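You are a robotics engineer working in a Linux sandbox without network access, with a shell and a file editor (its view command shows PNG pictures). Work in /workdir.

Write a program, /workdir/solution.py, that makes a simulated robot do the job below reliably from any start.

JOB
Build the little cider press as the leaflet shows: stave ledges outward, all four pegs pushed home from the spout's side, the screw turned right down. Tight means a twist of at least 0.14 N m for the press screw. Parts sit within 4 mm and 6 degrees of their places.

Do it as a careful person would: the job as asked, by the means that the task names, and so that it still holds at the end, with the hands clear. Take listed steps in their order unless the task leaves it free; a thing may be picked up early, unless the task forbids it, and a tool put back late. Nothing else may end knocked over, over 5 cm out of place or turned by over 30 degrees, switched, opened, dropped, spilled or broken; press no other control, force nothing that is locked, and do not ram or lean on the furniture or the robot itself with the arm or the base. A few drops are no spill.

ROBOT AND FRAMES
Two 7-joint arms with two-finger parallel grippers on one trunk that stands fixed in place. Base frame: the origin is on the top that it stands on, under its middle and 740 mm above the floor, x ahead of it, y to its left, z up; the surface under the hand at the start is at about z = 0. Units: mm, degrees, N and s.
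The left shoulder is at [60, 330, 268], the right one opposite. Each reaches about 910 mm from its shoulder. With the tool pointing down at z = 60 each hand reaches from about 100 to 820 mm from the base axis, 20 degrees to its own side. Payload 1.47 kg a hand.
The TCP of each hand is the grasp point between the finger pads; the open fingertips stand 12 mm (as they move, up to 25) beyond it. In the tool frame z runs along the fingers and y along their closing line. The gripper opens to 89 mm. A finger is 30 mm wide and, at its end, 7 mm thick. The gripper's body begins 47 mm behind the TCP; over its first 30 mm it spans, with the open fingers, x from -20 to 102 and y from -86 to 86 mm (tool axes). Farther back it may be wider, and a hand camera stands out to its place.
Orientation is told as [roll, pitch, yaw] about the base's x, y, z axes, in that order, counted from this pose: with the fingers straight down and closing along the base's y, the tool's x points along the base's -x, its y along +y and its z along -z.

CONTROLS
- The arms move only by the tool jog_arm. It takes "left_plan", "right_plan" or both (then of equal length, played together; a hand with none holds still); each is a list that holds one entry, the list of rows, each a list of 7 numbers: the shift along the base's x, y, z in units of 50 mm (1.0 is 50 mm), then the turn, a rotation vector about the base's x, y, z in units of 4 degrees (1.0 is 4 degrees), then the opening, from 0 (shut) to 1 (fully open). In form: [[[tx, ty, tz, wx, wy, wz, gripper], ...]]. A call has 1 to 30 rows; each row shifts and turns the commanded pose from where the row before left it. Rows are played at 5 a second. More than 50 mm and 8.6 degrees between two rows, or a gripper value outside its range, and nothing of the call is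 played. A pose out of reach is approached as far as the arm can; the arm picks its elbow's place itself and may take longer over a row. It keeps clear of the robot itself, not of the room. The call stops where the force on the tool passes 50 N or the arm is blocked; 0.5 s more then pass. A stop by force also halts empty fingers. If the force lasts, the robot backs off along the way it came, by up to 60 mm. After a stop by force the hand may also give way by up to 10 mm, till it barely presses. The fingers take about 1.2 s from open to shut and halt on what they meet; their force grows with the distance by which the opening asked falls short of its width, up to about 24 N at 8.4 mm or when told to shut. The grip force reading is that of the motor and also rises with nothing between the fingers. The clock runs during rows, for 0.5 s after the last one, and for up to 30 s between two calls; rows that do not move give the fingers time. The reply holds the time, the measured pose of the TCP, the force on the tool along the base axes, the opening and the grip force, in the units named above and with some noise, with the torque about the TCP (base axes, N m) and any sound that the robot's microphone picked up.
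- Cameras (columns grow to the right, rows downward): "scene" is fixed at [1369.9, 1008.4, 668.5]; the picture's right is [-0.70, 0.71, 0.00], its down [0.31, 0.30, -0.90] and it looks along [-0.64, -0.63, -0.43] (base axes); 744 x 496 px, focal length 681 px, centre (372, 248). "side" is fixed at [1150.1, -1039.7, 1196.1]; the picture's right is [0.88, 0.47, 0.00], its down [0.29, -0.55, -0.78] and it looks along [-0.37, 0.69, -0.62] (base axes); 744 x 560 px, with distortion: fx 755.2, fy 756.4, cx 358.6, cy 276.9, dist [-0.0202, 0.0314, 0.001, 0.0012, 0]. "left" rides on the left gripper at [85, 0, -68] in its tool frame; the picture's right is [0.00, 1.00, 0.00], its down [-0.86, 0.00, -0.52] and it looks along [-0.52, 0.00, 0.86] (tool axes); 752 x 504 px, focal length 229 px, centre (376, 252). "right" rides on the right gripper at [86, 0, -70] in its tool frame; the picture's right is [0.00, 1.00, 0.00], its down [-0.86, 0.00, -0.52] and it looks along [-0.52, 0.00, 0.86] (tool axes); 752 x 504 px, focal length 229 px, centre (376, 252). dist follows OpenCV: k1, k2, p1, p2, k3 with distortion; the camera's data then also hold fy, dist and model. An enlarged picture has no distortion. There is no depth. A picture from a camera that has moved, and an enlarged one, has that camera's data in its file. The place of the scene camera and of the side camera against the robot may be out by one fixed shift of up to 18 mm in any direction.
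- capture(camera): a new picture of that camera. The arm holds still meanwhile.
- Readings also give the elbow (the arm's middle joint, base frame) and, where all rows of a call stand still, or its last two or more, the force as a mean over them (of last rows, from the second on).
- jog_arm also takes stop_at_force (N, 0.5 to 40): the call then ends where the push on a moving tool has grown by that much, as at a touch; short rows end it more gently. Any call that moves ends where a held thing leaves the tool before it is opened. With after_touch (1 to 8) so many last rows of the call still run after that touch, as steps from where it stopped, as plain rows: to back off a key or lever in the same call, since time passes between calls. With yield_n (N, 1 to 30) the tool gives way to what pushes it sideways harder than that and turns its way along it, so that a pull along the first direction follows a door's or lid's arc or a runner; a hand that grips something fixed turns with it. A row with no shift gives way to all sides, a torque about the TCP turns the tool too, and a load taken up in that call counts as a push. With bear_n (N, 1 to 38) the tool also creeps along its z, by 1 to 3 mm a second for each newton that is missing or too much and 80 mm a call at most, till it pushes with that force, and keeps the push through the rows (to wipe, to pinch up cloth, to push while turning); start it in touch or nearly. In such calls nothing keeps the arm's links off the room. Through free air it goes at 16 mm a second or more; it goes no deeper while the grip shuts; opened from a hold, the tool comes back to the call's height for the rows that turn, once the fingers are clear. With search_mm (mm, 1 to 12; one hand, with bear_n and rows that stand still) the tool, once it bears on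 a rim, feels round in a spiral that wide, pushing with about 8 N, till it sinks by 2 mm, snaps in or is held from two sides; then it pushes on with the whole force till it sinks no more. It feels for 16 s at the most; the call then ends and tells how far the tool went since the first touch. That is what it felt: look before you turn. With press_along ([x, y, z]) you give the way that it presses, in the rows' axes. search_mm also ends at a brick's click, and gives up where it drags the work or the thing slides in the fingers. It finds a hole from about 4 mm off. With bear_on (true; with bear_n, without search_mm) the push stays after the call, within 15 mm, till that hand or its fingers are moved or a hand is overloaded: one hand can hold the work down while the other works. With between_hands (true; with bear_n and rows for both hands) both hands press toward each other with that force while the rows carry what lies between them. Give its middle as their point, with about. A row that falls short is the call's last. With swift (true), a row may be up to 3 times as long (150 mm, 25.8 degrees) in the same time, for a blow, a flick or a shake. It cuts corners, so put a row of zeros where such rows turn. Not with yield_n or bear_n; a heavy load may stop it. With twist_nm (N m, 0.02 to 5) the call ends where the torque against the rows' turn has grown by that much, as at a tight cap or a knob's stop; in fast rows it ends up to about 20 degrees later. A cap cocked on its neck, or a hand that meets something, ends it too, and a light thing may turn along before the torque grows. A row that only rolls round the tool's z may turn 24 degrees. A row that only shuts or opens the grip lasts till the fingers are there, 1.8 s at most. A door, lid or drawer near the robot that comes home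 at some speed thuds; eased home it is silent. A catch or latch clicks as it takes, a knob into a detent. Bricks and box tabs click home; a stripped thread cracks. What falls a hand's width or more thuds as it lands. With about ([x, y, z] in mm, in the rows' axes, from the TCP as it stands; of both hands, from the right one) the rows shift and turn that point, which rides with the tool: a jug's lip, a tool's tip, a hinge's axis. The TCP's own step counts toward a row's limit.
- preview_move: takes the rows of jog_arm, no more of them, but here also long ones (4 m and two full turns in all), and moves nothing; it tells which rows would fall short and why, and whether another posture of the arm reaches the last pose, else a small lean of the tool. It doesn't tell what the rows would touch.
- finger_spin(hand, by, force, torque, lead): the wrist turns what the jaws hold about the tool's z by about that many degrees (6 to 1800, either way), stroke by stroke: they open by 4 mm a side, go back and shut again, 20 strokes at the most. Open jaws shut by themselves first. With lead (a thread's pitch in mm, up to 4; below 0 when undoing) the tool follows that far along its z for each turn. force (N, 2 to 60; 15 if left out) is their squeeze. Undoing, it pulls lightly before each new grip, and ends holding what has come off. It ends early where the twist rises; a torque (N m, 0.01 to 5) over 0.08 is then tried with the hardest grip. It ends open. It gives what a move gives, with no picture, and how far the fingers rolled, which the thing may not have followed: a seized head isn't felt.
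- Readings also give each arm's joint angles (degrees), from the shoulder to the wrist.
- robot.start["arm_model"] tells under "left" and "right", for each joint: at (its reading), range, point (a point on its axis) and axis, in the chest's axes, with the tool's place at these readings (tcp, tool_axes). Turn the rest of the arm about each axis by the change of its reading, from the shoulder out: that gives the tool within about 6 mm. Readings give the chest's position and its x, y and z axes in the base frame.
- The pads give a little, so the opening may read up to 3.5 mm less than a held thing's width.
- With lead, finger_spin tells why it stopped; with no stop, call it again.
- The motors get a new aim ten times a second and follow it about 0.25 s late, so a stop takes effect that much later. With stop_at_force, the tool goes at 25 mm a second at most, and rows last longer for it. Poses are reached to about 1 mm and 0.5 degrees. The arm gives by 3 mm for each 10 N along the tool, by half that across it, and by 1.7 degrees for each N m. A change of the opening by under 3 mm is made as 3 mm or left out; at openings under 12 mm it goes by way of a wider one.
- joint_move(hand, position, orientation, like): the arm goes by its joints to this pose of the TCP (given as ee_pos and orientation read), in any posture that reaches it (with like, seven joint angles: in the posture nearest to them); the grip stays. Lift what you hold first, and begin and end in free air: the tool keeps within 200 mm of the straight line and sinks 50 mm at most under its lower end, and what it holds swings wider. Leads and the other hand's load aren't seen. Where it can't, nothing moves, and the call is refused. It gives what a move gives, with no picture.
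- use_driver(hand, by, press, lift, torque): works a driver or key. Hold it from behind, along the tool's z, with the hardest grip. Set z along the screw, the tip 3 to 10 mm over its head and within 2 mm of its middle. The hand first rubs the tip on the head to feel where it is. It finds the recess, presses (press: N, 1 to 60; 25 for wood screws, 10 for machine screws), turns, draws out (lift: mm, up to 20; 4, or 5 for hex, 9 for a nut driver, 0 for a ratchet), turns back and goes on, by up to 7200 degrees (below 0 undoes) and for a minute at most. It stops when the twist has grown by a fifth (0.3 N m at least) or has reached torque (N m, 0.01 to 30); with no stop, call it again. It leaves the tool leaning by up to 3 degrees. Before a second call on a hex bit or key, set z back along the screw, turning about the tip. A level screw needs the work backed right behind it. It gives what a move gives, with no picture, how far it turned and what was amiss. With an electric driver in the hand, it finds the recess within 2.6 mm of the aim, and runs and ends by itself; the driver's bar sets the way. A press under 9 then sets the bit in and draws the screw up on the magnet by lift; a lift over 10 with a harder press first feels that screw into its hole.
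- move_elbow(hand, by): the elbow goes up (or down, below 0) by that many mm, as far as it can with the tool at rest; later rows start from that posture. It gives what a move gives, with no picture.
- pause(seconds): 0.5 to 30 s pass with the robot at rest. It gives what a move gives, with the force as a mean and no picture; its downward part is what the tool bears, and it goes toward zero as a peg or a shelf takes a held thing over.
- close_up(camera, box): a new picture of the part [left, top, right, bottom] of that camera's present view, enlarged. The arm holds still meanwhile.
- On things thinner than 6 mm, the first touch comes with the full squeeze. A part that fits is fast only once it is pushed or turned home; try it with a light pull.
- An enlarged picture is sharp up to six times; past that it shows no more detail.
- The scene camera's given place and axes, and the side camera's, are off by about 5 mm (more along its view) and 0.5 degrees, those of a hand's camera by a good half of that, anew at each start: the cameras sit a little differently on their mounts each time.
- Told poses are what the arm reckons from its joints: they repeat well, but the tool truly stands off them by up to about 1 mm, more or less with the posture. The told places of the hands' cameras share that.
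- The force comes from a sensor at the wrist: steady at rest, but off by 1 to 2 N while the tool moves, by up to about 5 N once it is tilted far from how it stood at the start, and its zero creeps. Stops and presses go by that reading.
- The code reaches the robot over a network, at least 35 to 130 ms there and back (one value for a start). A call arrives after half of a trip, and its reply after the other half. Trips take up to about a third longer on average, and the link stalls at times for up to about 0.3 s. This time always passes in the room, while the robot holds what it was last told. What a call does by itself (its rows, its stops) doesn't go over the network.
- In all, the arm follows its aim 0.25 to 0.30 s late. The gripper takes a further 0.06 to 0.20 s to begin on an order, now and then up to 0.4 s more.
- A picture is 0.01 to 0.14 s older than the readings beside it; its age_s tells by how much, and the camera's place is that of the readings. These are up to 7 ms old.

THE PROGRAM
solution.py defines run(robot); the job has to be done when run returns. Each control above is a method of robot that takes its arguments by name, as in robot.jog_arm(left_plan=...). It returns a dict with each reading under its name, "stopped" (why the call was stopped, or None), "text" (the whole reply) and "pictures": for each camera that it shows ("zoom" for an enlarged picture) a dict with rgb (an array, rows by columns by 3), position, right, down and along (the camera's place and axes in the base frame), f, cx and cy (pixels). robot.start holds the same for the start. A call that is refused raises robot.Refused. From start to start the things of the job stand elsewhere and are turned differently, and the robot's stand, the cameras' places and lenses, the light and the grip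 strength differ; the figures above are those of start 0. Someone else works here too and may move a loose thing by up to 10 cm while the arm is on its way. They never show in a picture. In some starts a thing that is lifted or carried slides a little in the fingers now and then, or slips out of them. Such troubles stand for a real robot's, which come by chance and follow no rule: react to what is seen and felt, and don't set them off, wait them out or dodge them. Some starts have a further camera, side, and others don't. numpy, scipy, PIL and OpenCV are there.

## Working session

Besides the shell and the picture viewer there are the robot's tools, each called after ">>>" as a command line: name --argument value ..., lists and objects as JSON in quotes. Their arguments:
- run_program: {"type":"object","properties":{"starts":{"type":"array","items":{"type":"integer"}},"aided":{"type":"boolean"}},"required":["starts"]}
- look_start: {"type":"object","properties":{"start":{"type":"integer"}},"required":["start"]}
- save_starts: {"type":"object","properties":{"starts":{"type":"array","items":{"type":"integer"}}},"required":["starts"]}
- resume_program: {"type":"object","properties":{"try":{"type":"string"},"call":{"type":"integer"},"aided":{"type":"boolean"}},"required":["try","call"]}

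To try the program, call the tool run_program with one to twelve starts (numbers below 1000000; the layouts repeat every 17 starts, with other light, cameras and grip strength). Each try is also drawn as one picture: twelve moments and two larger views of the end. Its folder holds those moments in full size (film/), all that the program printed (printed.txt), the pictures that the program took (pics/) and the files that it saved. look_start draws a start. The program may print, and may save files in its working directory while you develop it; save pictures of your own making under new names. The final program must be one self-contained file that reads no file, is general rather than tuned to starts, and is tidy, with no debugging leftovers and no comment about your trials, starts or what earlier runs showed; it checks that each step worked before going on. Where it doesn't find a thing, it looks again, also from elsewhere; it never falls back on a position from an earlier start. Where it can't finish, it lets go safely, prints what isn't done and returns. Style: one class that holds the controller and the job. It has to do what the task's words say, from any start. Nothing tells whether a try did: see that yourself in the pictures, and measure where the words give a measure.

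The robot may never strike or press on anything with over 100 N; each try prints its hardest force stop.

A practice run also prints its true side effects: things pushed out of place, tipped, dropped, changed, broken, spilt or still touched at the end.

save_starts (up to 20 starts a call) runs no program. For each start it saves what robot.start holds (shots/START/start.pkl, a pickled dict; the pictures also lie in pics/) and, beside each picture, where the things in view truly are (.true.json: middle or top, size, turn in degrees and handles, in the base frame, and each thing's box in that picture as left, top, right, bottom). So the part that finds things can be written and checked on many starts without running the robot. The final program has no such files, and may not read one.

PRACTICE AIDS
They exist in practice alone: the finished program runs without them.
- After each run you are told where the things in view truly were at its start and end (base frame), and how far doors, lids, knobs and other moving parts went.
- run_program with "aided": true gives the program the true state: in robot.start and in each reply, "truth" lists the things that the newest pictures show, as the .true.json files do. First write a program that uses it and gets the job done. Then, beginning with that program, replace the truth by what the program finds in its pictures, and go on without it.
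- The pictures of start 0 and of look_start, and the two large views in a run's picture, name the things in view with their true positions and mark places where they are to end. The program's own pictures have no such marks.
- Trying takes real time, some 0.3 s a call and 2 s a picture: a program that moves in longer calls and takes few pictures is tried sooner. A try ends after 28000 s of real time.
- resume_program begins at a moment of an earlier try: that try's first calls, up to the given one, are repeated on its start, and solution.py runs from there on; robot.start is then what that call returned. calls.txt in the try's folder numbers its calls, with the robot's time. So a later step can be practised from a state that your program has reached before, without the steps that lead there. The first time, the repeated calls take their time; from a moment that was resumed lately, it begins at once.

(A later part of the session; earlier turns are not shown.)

>>> run_program --starts '[37]'

```text
start 37: the program ran to its end; ended at 86 s after 77 calls; force stops 0; side effects: none; picture: runs/012_start37/film.png
truly, at the start (base frame, mm): press bed middle [493.0, 204.0, 36.0], turned 173.0 degrees; basket stave middle [626.0, -186.0, 58.0], turned 7.0 degrees; basket stave middle [620.0, -137.0, 58.0], turned 7.0 degrees; basket stave middle [614.0, -87.0, 58.0], turned 7.0 degrees; basket stave middle [608.0, -38.0, 58.0], turned 7.0 degrees; basket stave middle [602.0, 12.0, 58.0], turned 7.0 degrees; basket stave middle [555.0, -195.0, 58.0], turned 7.0 degrees; basket stave middle [549.0, -146.0, 58.0], turned 7.0 degrees; basket stave middle [542.0, -96.0, 58.0], turned 7.0 degrees; basket stave middle [536.0, -46.0, 58.0], turned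 7.0 degrees; basket stave middle [530.0, 3.0, 58.0], turned 7.0 degrees; iron hoop middle [442.0, -164.0, 18.0], turned 97.0 degrees; pressing plate middle [474.0, 428.0, 62.0], turned 77.0 degrees; oak upright middle [387.0, 408.0, 112.0], turned 93.0 degrees; oak upright middle [285.0, 444.0, 101.0], turned -134.0 degrees; dark peg middle [631.0, 382.0, 15.0], turned -24.0 degrees
truly, at the end (base frame, mm): press bed middle [493.0, 204.0, 36.0], turned 173.0 degrees; basket stave middle [626.0, -186.0, 58.0], turned 7.0 degrees; basket stave middle [620.0, -137.0, 58.0], turned 7.0 degrees; basket stave middle [614.0, -87.0, 58.0], turned 7.0 degrees; basket stave middle [608.0, -38.0, 58.0], turned 7.0 degrees; basket stave middle [602.0, 12.0, 58.0], turned 7.0 degrees; basket stave middle [555.0, -195.0, 58.0], turned 7.0 degrees; basket stave middle [549.0, -146.0, 58.0], turned 7.0 degrees; basket stave middle [542.0, -96.0, 58.0], turned 7.0 degrees; basket stave middle [536.0, -46.0, 58.0], turned 7.0 degrees; basket stave middle [530.0, 3.0, 58.0], turned 7.0 degrees; iron hoop middle [442.0, -164.0, 18.0], turned 97.0 degrees; pressing plate middle [474.0, 428.0, 62.0], turned 77.0 degrees; oak upright middle [387.0, 408.0, 112.0], turned 93.0 degrees; oak upright middle [285.0, 444.0, 101.0], turned -134.0 degrees; dark peg middle [631.0, 382.0, 15.0], turned -24.0 degrees
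4] [-0.28 -0.02  0.1 ] |  [ 0.2  0.4 -0.1] [-0.28 -0.02  0.1 ] | 
[0, 0, -5] 1 [ 0.1  0.  -0.3] [-0.36  0.04  0.1 ] |  [ 0.1  0.1 -0.1] [-0.28 -0.02  0.1 ] | 
[0, 0, 0] 0 [ 0.1  0.  -0.1] [-0.28 -0.02  0.1 ] |  [ 0.1  0.1 -0.1] [-0.28 -0.02  0.1 ] | 
[0, 0, 0] 0 [ 0.1  0.  -0.1] [-0.28 -0.02  0.1 ] |  [ 0.1  0.1 -0.1] [-0.28 -0.02  0.1 ] | 
[0.2, 0, 0] 0 [-0.1  0.  -0.1] [-0.28 -0.02  0.1 ] |  [-0.1  0.1 -0.1] [-0.28 -0.02  0.1 ] | 
[0.2, 0, 0] 0 [-0.3  0.  -0.1] [-0.28 -0.02  0.1 ] |  [-0.3  0.1 -0.1] [-0.28 -0.02  0.1 ] | 
[0.2, 0, 0] 0 [-0.5  0.1 -0.1] [-0.28 -0.02  0.1 ] |  [-0.5  0.  -0.1] [-0.28 -0.02  0.1 ] | 
[0.2, 0, 0] 0 [-0.7  0.1 -0.1] [-0.28 -0.02  0.1 ] |  [-0.7  0.  -0.1] [-0.28 -0.02  0.1 ] | 
[0.2, 0, 0] 0 [-0.9  0.  -0.1] [-0.28 -0.02  0.1 ] |  [-0.9  0.1 -0.1] [-0.28 -0.02  0.1 ] | 
[0.2, 0, 0] 0 [ 0.1  0.2 -0.1] [-0.28 -0.02  0.1 ] |  [-0.3  0.  -0.1] [-0.28 -0.02  0.1 ] | 
[0.3, 0, -2] 0 [-0.5  0.2 -0.3] [-0.28 -0.02  0.1 ] |  [-0.5  0.2 -0.2] [-0.28 -0.02  0.1 ] | 
[0.3, 0, -2] 0 [-0.3  0.  -0.3] [-0.28 -0.02  0.1 ] |  [-0.5  0.  -0.3] [-0.28 -0.02  0.1 ] | 
[0.3, 0, -2] 0 [-0.6 -0.3  0.2] [-0.28 -0.02  0.1 ] |  [-0.6 -0.2  0.4] [-0.28 -0.02  0.1 ] | 
[0.3, 0, -2] 0 [-0.6  0.3  0.1] [-0.36  0.04  0.1 ] |  [-0.7  0.1  0.3] [-0.28 -0.02  0.1 ] | 
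[0, 0, -1] 0 [-0.4 -0.1  0.2] [-0.28 -0.02  0.1 ] |  [-0.4 -0.1  0.4] [-0.28 -0.02  0.1 ] | 
[0, 0, -1] 0 [-0.4  0.   0.1] [-0.28 -0.02  0.1 ] |  [-0.3  0.   0.2] [-0.28 -0.02  0.1 ] | 
[0, 0, -1] 0 [-0.4  0.1  0. ] [-0.28 -0.02  0.1 ] |  [-0.3  0.1  0.2] [-0.28 -0.02  0.1 ] | 
[0, 0, -1] 0 [-0.3 -0.1  0.1] [-0.28 -0.02  0.1 ] |  [-0.3 -0.1  0.3] [-0.28 -0.02  0.1 ] | 
[0, 0, 30] 0 [-0.1  0.6  0.2] [-0.13 -0.15  0.1 ] |  [-0.1  0.3  0. ] [-0.06 -0.08  0.1 ] | 
[0, 0, -30] 0 [-0.2  0.3  0. ] [-0.08  0.06  0.1 ] |  [-0.1  0.2  0.1] [-0.06 -0.08  0.1 ] | 
[0, 0, 30] 0 [0.  0.1 0.9] [-0.13 -0.15 -0.  ] |  [-0.1  0.   0.2] [-0.06 -0.08  0.1 ] | 
[0, 0, -30] 0 [0.3 0.1 0.2] [-0.08  0.06 -0.  ] |  [ 0.   0.2 -0.1] [-0.06 -0.08  0.1 ] | 
jm left [-0.2 -0.3  0.3] [ 0.1 -0.1  0.1] [-4. -0.  4. -0.  1. -0. -0.] [ 25. -10.   0. 111.  -0.  79.  25.] 1.8 None
jm right [0.5 0.5 0.3] [-0.1   0.06  0.08] [-1.  0.  1. -0.  0.  0.  0.] [-12.  -7.  -2. 121.  53.  87.  63.] 2.1 None
jm left [-0.2 -0.3  0.3] [ 0.  -0.1  0. ] [-4. -0.  4. -0.  1. -0. -0.] [ 25. -10.   0. 111.  -0.  79.  25.] 0.9 None
jm left [-0.1 -0.2  0. ] [-0.1 -0.1  0.1] [ 2. -0. -2.  0. -0. -0.  0.] [ 25. -10.   0. 111.  -0.  79. -65.] 2.8 None
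```

```bash
cd /workdir; cat runs/012*/printed.txt | cut -c1-150
```

```text
[[-175. -116. -175.   -3. -175.  -95. -175.]
 [ 175.  118.  175.  181.  175.  178.  175.]]
[[ 60.   330.     0.     0.     0.    -1.  ]
 [ 60.   330.     0.    -0.91   0.42   0.  ]
 [ -3.4  194.   251.7    0.22   0.46  -0.86]
 [ 43.8  207.   270.6   -0.38   0.85   0.36]
 [367.9  320.7  344.    -0.91  -0.41  -0.  ]
 [367.9  320.7  344.    -0.41   0.91   0.  ]
 [437.3  351.7  247.1   -0.    -0.     1.  ]]
[-65.0, -30.8, 45.24, 112.56, 21.32, 90.16, 155.97] [437.4, 351.7, 97.3]
jm right [ 0.2 -0.1 -0.5] [0.  0.  0.1] [ 1. -0. -1.  0. -0. -0.  0.] [-27. -29.  -0. 122.  -0.  87.   3.] 3.8 None
jm left [ 0.1  0.2 -0.3] [-0.28 -0.02 -0.  ] [-3. -0.  3.  0.  1. -0. -1.] [ 18.  -9.   0. 115.  -0.  74. -22.] 4.4 None
jm [ 0.   0.3 -0.2] [-0.28 -0.02  0.1 ] | 
[0, 0, -5] 0 [0.3 0.2 0. ] [-0.36  0.04  0.1 ] |  [0.2 0.2 0.1] [-0.28 -0.02  0.1 ] | 
[0, 0, -5] 0 [-0.1  0.5 -0.3] [-0.36  0.04  0.1 ] |  [-0.1  0.5  0.1] [-0.28 -0.02  0.1 ] | 
[0, 0, -5] 0 [0.2 0.1 0.1] [-0.28 -0.02  0.1 ] |  [0.2 0.2 0.2] [-0.28 -0.02  0.1 ] | 
[0, 0, -5] 0 [ 0.5  0.4 -0.3] [-0.36  0.04  0.1 ] |  [0.6 0.4 0.1] [-0.28 -0.02  0.1 ] | 
[0, 0, -5] 0 [ 0.6  0.  -0.4] [-0.28 -0.02  0.1 ] |  [ 0.5  0.  -0.2] [-0.28 -0.02  0.1 ] | 
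[0, 0, -5] 1 [-0.7  0.   0.1] [-0.28 -0.02 -0.  ] |  [-0.3  0.2 -0.2] [-0.28 -0.02  0.1 ] | 
[0, 0, -5] 1 [0.1 0.1 0.3] [-0.28 -0.02  0.1 ] |  [0.  0.2 0.4] [-0.28 -0.02  0.1 ] | 
[0, 0, -5] 1 [ 0.3  0.  -0.2] [-0.36  0.04  0.1 ] |  [0.3 0.  0. ] [-0.28 -0.02  0.1 ] | 
[0, 0, -5] 1 [ 0.2  0.4 -0.4] [-0.28 -0.02  0.1 ] |  [ 0.2  0.4 -0.1] [-0.28 -0.02  0.1 ] | 
[0, 0, -5] 1 [ 0.1  0.  -0.3] [-0.36  0.04  0.1 ] |  [ 0.1  0.1 -0.1] [-0.28 -0.02  0.1 ] | 
[0, 0, 0] 0 [ 0.1  0.  -0.1] [-0.28 -0.02  0.1 ] |  [ 0.1  0.1 -0.1] [-0.28 -0.02  0.1 ] | 
[0, 0, 0] 0 [ 0.1  0.  -0.1] [-0.28 -0.02  0.1 ] |  [ 0.1  0.1 -0.1] [-0.28 -0.02  0.1 ] | 
[0.2, 0, 0] 0 [-0.1  0.  -0.1] [-0.28 -0.02  0.1 ] |  [-0.1  0.1 -0.1] [-0.28 -0.02  0.1 ] | 
[0.2, 0, 0] 0 [-0.3  0.  -0.1] [-0.28 -0.02  0.1 ] |  [-0.3  0.1 -0.1] [-0.28 -0.02  0.1 ] | 
[0.2, 0, 0] 0 [-0.5  0.1 -0.1] [-0.28 -0.02  0.1 ] |  [-0.5  0.  -0.1] [-0.28 -0.02  0.1 ] | 
[0.2, 0, 0] 0 [-0.7  0.1 -0.1] [-0.28 -0.02  0.1 ] |  [-0.7  0.  -0.1] [-0.28 -0.02  0.1 ] | 
[0.2, 0, 0] 0 [-0.9  0.  -0.1] [-0.28 -0.02  0.1 ] |  [-0.9  0.1 -0.1] [-0.28 -0.02  0.1 ] | 
[0.2, 0, 0] 0 [ 0.1  0.2 -0.1] [-0.28 -0.02  0.1 ] |  [-0.3  0.  -0.1] [-0.28 -0.02  0.1 ] | 
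[0.3, 0, -2] 0 [-0.5  0.2 -0.3] [-0.28 -0.02  0.1 ] |  [-0.5  0.2 -0.2] [-0.28 -0.02  0.1 ] | 
[0.3, 0, -2] 0 [-0.3  0.  -0.3] [-0.28 -0.02  0.1 ] |  [-0.5  0.  -0.3] [-0.28 -0.02  0.1 ] | 
[0.3, 0, -2] 0 [-0.6 -0.3  0.2] [-0.28 -0.02  0.1 ] |  [-0.6 -0.2  0.4] [-0.28 -0.02  0.1 ] | 
[0.3, 0, -2] 0 [-0.6  0.3  0.1] [-0.36  0.04  0.1 ] |  [-0.7  0.1  0.3] [-0.28 -0.02  0.1 ] | 
[0, 0, -1] 0 [-0.4 -0.1  0.2] [-0.28 -0.02  0.1 ] |  [-0.4 -0.1  0.4] [-0.28 -0.02  0.1 ] | 
[0, 0, -1] 0 [-0.4  0.   0.1] [-0.28 -0.02  0.1 ] |  [-0.3  0.   0.2] [-0.28 -0.02  0.1 ] | 
[0, 0, -1] 0 [-0.4  0.1  0. ] [-0.28 -0.02  0.1 ] |  [-0.3  0.1  0.2] [-0.28 -0.02  0.1 ] | 
[0, 0, -1] 0 [-0.3 -0.1  0.1] [-0.28 -0.02  0.1 ] |  [-0.3 -0.1  0.3] [-0.28 -0.02  0.1 ] | 
[0, 0, 30] 0 [-0.1  0.6  0.2] [-0.13 -0.15  0.1 ] |  [-0.1  0.3  0. ] [-0.06 -0.08  0.1 ] | 
[0, 0, -30] 0 [-0.2  0.3  0. ] [-0.08  0.06  0.1 ] |  [-0.1  0.2  0.1] [-0.06 -0.08  0.1 ] | 
[0, 0, 30] 0 [0.  0.1 0.9] [-0.13 -0.15 -0.  ] |  [-0.1  0.   0.2] [-0.06 -0.08  0.1 ] | 
[0, 0, -30] 0 [0.3 0.1 0.2] [-0.08  0.06 -0.  ] |  [ 0.   0.2 -0.1] [-0.06 -0.08  0.1 ] | 
jm left [-0.2 -0.3  0.3] [ 0.1 -0.1  0.1] [-4. -0.  4. -0.  1. -0. -0.] [ 25. -10.   0. 111.  -0.  79.  25.] 1.8 None
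jm right [0.5 0.5 0.3] [-0.1   0.06  0.08] [-1.  0.  1. -0.  0.  0.  0.] [-12.  -7.  -2. 121.  53.  87.  63.] 2.1 None
jm left [-0.2 -0.3  0.3] [ 0.  -0.1  0. ] [-4. -0.  4. -0.  1. -0. -0.] [ 25. -10.   0. 111.  -0.  79.  25.] 0.9 None
jm left [-0.1 -0.2  0. ] [-0.1 -0.1  0.1] [ 2. -0. -2.  0. -0. -0.  0.] [ 25. -10.   0. 111.  -0.  79. -65.] 2.8 None
```

```bash
cd /workdir; ls; ls src tmp runs; cat build.py; cat src/a_geometry.py
```

```text
__pycache__
ba.py
build.py
dev0.py
dev1.py
m2.py
m3.py
m4.py
m5.py
m6.py
m7.py
m_bed.py
p
pics
press.py
runs
shots
solution.py
src
start0
tmp
tools.py
vis0.py
runs:
002_start16
003_start16
004_start16
005_start16
006_start16
007_start16
008_start16
009_start21
009_start30
010_start34
010_start35
010_start36
010_start37
010_start38
010_start39
010_start40
010_start41
010_start42
011_start43
011_start44
011_start45
011_start46
011_start47
011_start48
011_start49
011_start50
012_start37

src:
a_geometry.py
b_vision.py
c_finding.py

tmp:
L16.pkl
a.py
bedfit.pkl
bedfit2.pkl
ev.py
f0.png
f1.png
f10.png
f11.png
f12.png
f13.png
f14.png
f15.png
f16.png
f2.png
f3.png
f4.png
f5.png
f6.png
f7.png
f8.png
f9.png
found0.pkl
found1.pkl
found10.pkl
found11.pkl
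found12.pkl
found13.pkl
found14.pkl
found15.pkl
found16.pkl
found2.pkl
found3.pkl
found4.pkl
found5.pkl
found6.pkl
found7.pkl
found8.pkl
found9.pkl
m1.png
m2.png
m3.png
m_right16.pkl
meas.py
o1.txt
o2.txt
st.py
import glob,sys
text=''.join(open(f).read() for f in sorted(glob.glob('/workdir/src/[a-y]_*.py')))
open('/workdir/press.py','w').write(text)
if len(sys.argv)>1:
    open('/workdir/solution.py','w').write(text if sys.argv[1]=='final' else text+'\n\n'+open('/workdir/'+sys.argv[1]).read())
"""Builds the table cider press in the leaflet's order.

Parts are found by stereo from the hand cameras and measured by fitting their edges to
pictures. Poses are 4 x 4 matrices, lengths are in mm and angles in degrees.
"""

import itertools
from types import SimpleNamespace

import cv2
import numpy as np
from scipy import ndimage
from scipy.spatial import ConvexHull, cKDTree
from scipy.spatial.transform import Rotation

X, Y, Z = np.eye(3)


# ---------------------------------------------------------------------------- geometry

def unit(v):
    return v / np.maximum(np.linalg.norm(v, axis=-1, keepdims=True), 1e-9)


def shift(vector):
    pose = np.eye(4)
    pose[:3, 3] = vector
    return pose


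def turn(rotvec, about=(0, 0, 0)):
    pose = np.eye(4)
    pose[:3, :3] = cv2.Rodrigues(np.radians(np.asarray(rotvec, float)))[0]
    pose[:3, 3] = about - pose[:3, :3] @ about
    return pose


def inverse(pose):
    return np.linalg.inv(pose)


def carry(pose, points):
    return np.asarray(points, float) @ pose[:3, :3].T + pose[:3, 3]


def turn_between(start, end):
    """The rotation vector, in base axes, that leads from one pose to another."""
    return Rotation.from_matrix(end[:3, :3] @ start[:3, :3].T).as_rotvec(degrees=True)


def angle_between(a, b):
    return float(np.degrees(np.arccos(np.clip(unit(a) @ unit(b), -1, 1))))


def heading(vector):
    return float(np.degrees(np.arctan2(vector[1], vector[0])))


def level(angle):
    """The level unit vector with that heading."""
    return turn(angle * Z)[:3, 0]


def box(x0, x1, y0, y1, z0, z1):
    return np.array(list(itertools.product((x0, x1), (y0, y1), (z0, z1))), float)


def rectangle(x0, x1, y0, y1, z):
    return np.array([[x0, y0, z], [x1, y0, z], [x1, y1, z], [x0, y1, z]], float)


def lathe(profile, sides=32, axis=2):
    """Corners of a turned body; the profile lists (radius, place along the axis)."""
    angles = (np.arange(sides) + 0.5) * 2 * np.pi / sides
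    circle = np.c_[np.cos(angles), np.sin(angles)] * 2 / (1 + np.cos(np.pi / sides))
    points = np.concatenate([np.c_[r * circle, np.full(sides, z)] for r, z in profile])
    return np.roll(points, axis - 2, axis=1)


def extrude(profile, half_width):
    return np.array([[x, y, z] for x, z in profile for y in (-half_width, half_width)], float)


# ------------------------------------------------------------------------------ shapes

def edge_samples(a, b, normal, other_normal, smooth, step):
    """Rows of (point, tangent, the two face normals, whether it shows only in outline)."""
    count = max(1, round(np.linalg.norm(b - a) / step))
    return [np.r_[a + (k + 0.5) / count * (b - a), unit(b - a), normal, other_normal, smooth]
            for k in range(count)]


def make_shape(solids, outlines=(), plain=(), step=3.0):
    """A shape of convex solids, of outlines and of plain solids whose edges are not used.

    An outline is (corners, normal); a normal of 1 or -1 points away from or towards the z axis.
    """
    rng = np.random.default_rng(0)
    rows, planes, skins = [], [], []
    for index, corners in enumerate([*solids, *plain]):
        hull = ConvexHull(corners)
        normals = hull.equations[:, :3]
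        planes.append(np.unique(hull.equations.round(5), axis=0))
        a, b, c = corners[hull.simplices].transpose(1, 0, 2)
        areas = np.linalg.norm(np.cross(b - a, c - a), axis=1)
        faces = rng.choice(len(areas), int(hull.area / step ** 2) + 1, p=areas / areas.sum())
        weights = rng.dirichlet(np.ones(3), len(faces))
        skins.append(np.c_[np.einsum("nk,nkd->nd", weights, corners[hull.simplices[faces]]),
                           normals[faces]])
        if index >= len(solids):
            continue
        for face, (triangle, neighbours) in enumerate(zip(hull.simplices, hull.neighbors)):
            for corner, neighbour in enumerate(neighbours):
                flatness = normals[face] @ normals[neighbour]
                if neighbour > face and flatness < 0.99995:
                    rows += edge_samples(*corners[np.delete(triangle, corner)], normals[face],
                                         normals[neighbour], flatness > 0.96, step)
    for corners, normal in outlines:
        for a, b in zip(corners, np.roll(corners, -1, axis=0)):
            facing = normal if np.ndim(normal) else normal * unit((a + b) * [1, 1, 0])
            rows += edge_samples(a, b, facing, facing, False, step)
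    rows, skin = np.array(rows), np.concatenate(skins)
    shape = SimpleNamespace(planes=planes)
    inside = lambda u, v: depth_inside(shape, rows[:, :3] + u * rows[:, 6:9] + v * rows[:, 9:12]) > 0.05
    flush = (inside(0.5, -0.5) | inside(-0.5, 0.5)) & ~inside(0.5, 0.5)
    rows = rows[(depth_inside(shape, rows[:, :3]) < 0.2) & ~(flush & (rows[:, 12] == 0)
                                                            & (rows[:, 6:9] != rows[:, 9:12]).any(1))]
    skin = skin[depth_inside(shape, skin[:, :3] + 0.3 * skin[:, 3:]) < 0]
    shape.points, shape.tangents = rows[:, :3], rows[:, 3:6]
    shape.normals, shape.smooth = rows[:, 6:12].reshape(-1, 2, 3), rows[:, 12] > 0
    shape.skin, shape.skin_normals = skin[:, :3], skin[:, 3:]
    shape.cloud = np.r_[shape.skin, shape.points[~shape.smooth]]
    shape.middle = (shape.cloud.min(0) + shape.cloud.max(0)) / 2
    shape.radius = np.linalg.norm(shape.cloud - shape.middle, axis=1).max()
    return shape


def depth_inside(shape, points):
    """How deep each point lies in the shape; below zero, about how far outside it is."""
    return np.max([-(points @ p[:, :3].T + p[:, 3]).max(1) for p in shape.planes], axis=0)


def hidden(shape, eye, points):
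    """Which of the points the shape hides from the eye, all in the shape's frame."""
    result = np.zeros(len(points), bool)
    for planes in shape.planes:
        near = points @ planes[:, :3].T + planes[:, 3] + 0.3
        slope = planes[:, :3] @ eye + planes[:, 3] + 0.3 - near
        crossing = -near / np.where(abs(slope) < 1e-9, 1e-9, slope)
        enters = np.where(slope < 0, crossing, 0).max(1, initial=0)
        result |= enters < np.where(slope >= 0, crossing, 1).min(1, initial=1)
    return result


def visible_edges(shape, eye):
    facing = np.einsum("nd,nkd->nk", unit(eye - shape.points), shape.normals)
    index = np.nonzero(np.where(shape.smooth, facing.prod(1) < 0, facing.max(1) > 0.05))[0]
    return index[~hidden(shape, eye, shape.points[index])]


def mortises(top, hole_height):
    """Outlines of the two mortises and their peg holes, in the bed or the crossbeam."""
    outlines = []
    for x in (-118, 118):
        outlines.append((rectangle(x - 14.4, x + 14.4, -8.4, 8.4, top), Z))
        outlines += [(lathe([(4.6, 24 * side)], 12, 1) + [x, 0, hole_height], side * Y)
                     for side in (-1, 1)]
    return outlines


def bed_shape():
    """Origin under the tray's middle, x along the beam, the spout towards -y."""
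    slots = [(carry(turn(36 * k * Z), rectangle(46, 58, -14, 14, 68)), Z) for k in range(10)]
    rings = [(lathe([ring], 96), Z) for ring in ((88, 72), (85, 72), (70, 68))]
    spout = [(rectangle(x - 1, x + 1, -107, -88, 66), Z) for x in (-11, 11)]
    return make_shape(
        [box(-145, 145, -24, 24, 14, 50), box(48, 84, -85, 85, 0, 14), box(-84, -48, -85, 85, 0, 14)],
        slots + rings + spout + mortises(50, 35),
        [lathe([(87.5, 50), (87.5, 68)]), box(-12, 12, -107, -85, 52, 60)])


def stave_shape():
    """Origin in the middle of the foot, the ledge towards +x."""
    body = [(-4, 0), (4, 0), (5.5, 3), (5.5, 80), (-5.5, 80), (-5.5, 3)]
    head = [(-5.5, 80), (2, 80), (2, 91), (-2.8, 96), (-5.5, 96)]
    return make_shape([extrude(body, 13.5), extrude(head, 13.5)], step=2.0)


def hoop_shape():
    """Origin in the middle of the lower rim, the lugs along y."""
    piece = np.array([r * level(a) + z * Z for r in (55.9, 58.5) for a in (-7.5, 7.5) for z in (0, 16)])
    rims = [(lathe([ring], 96), normal)
            for ring, normal in (((55.5, 16), Z), ((58.5, 16), Z), ((55.5, 0), -1), ((58.5, 0), 1))]
    return make_shape([box(-3.8, 3.8, 58.5, 82, 0, 16), box(-3.8, 3.8, -82, -58.5, 0, 16)], rims,
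                      [carry(turn(15 * k * Z), piece) for k in range(24)])


def plate_shape():
    """Origin in the middle of the underside."""
    return make_shape([lathe([(44, 0), (44, 14)], 64), lathe([(15, 14), (15, 104)])])


def upright_shape():
    """Origin in the middle of the lower end, the holes along y, the tapered tenon on top."""
    holes = [(lathe([(5, 8 * side)], 16, 1) + height * Z, side * Y)
             for side in (-1, 1) for height in (13, 189)]
    top = np.r_[box(-14, 14, -8, 8, 174, 196), rectangle(-12, 12, -6, 6, 202)]
    return make_shape([box(-17.7, 17.7, -14.7, 14.7, 28, 174), box(-14, 14, -8, 8, 0, 28), top],
                      holes, step=2.5)


def beam_shape():
    """Origin in the middle of the underside, x along the beam."""
    return make_shape([box(-145, 145, -24, 24, 0, 30), lathe([(20, 30), (20, 33), (13, 38.5)])],
                      mortises(30, 15) + [(lathe([(7, 38.5)], 16), Z)])


def peg_shape():
    """Origin under the head, z towards the tip."""
    return make_shape([lathe([(8, -18.5), (8, 0)], 24), lathe([(4.3, 0), (4.3, 46), (2.2, 54)], 24)],
                      step=1.5)


def screw_shape():
    """Origin on top of the hub, x along the bar, the tip towards -z."""
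    solids = [lathe([(12, -22), (12, -2), (10, 0)]), lathe([(6.5, -57), (6.5, -22)], 24),
              lathe([(4, -104), (5.7, -102), (5.7, -57)], 24)]
    for side in (-1, 1):
        for profile in ([(5, 12), (5, 37)], [(7.5, 37), (7.5, 44), (4.5, 47)]):
            solids.append(lathe([(r, side * x) for r, x in profile], 24, 0) - 11 * Z)
    return make_shape(solids, step=2.0)


def finger_shape(side):
    """Origin in the middle of the pad's front edge, axes as the tool's."""
    return make_shape([box(-16, 16, 2 * side, 7 * side, -37, 0), box(-15, 15, 0, 2 * side, -36, -0.5),
                       box(-10, 10, 7 * side, 13 * side, -37, -12)], step=1.5)


def kind(shape, tone, rests, lean, twins, lookalikes):
    """A kind of part: its colour, how it can rest, how far it may lean when it stands, and the
    turns that leave it the same (twins) or nearly so (lookalikes)."""
    return SimpleNamespace(shape=shape, tone=tone, rests=[turn(rest) for rest in rests], lean=lean,
                           twins=[turn(angle * Z) for angle in twins],
                           lookalikes=[turn(rotvec, shape.middle * Z) for rotvec in lookalikes])


STANDING, ON_FACE, ON_BACK, ON_SIDE = 0 * Z, 90 * Y, -90 * Y, 90 * X
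KINDS = {
    "bed": kind(bed_shape(), "any", [STANDING], 0.05, [0], [36 * k * Z for k in range(1, 10)]),
    "plate": kind(plate_shape(), "any", [STANDING], 1, range(0, 360, 15), []),
    "beam": kind(beam_shape(), "light", [STANDING], 4, [0, 180], []),
    "upright": kind(upright_shape(), "light", [STANDING, ON_FACE, ON_SIDE], 0.2, [0, 180],
                    [90 * Z, 180 * X]),
    "stave": kind(stave_shape(), "light", [STANDING], 0.2, [0], [180 * Z]),
    "hoop": kind(hoop_shape(), "dark", [STANDING], 1, [0, 180], [10 * k * Z for k in range(1, 18)]),
    "screw": kind(screw_shape(), "dark", [STANDING], 0.5, [0, 180], []),
    "peg": kind(peg_shape(), "dark", [ON_FACE], 1, [0], []),
}
FINGERS = {side: finger_shape(side) for side in (-1, 1)}


def make_part(name, pose, shape=None):
    """A part; while it is in a hand, its pose is given in that tool's frame."""
    return SimpleNamespace(name=name, shape=shape or KINDS[name].shape, pose=pose, hand=None,
                           done=False)


def middle(part):
    return carry(part.pose, part.shape.middle)
```

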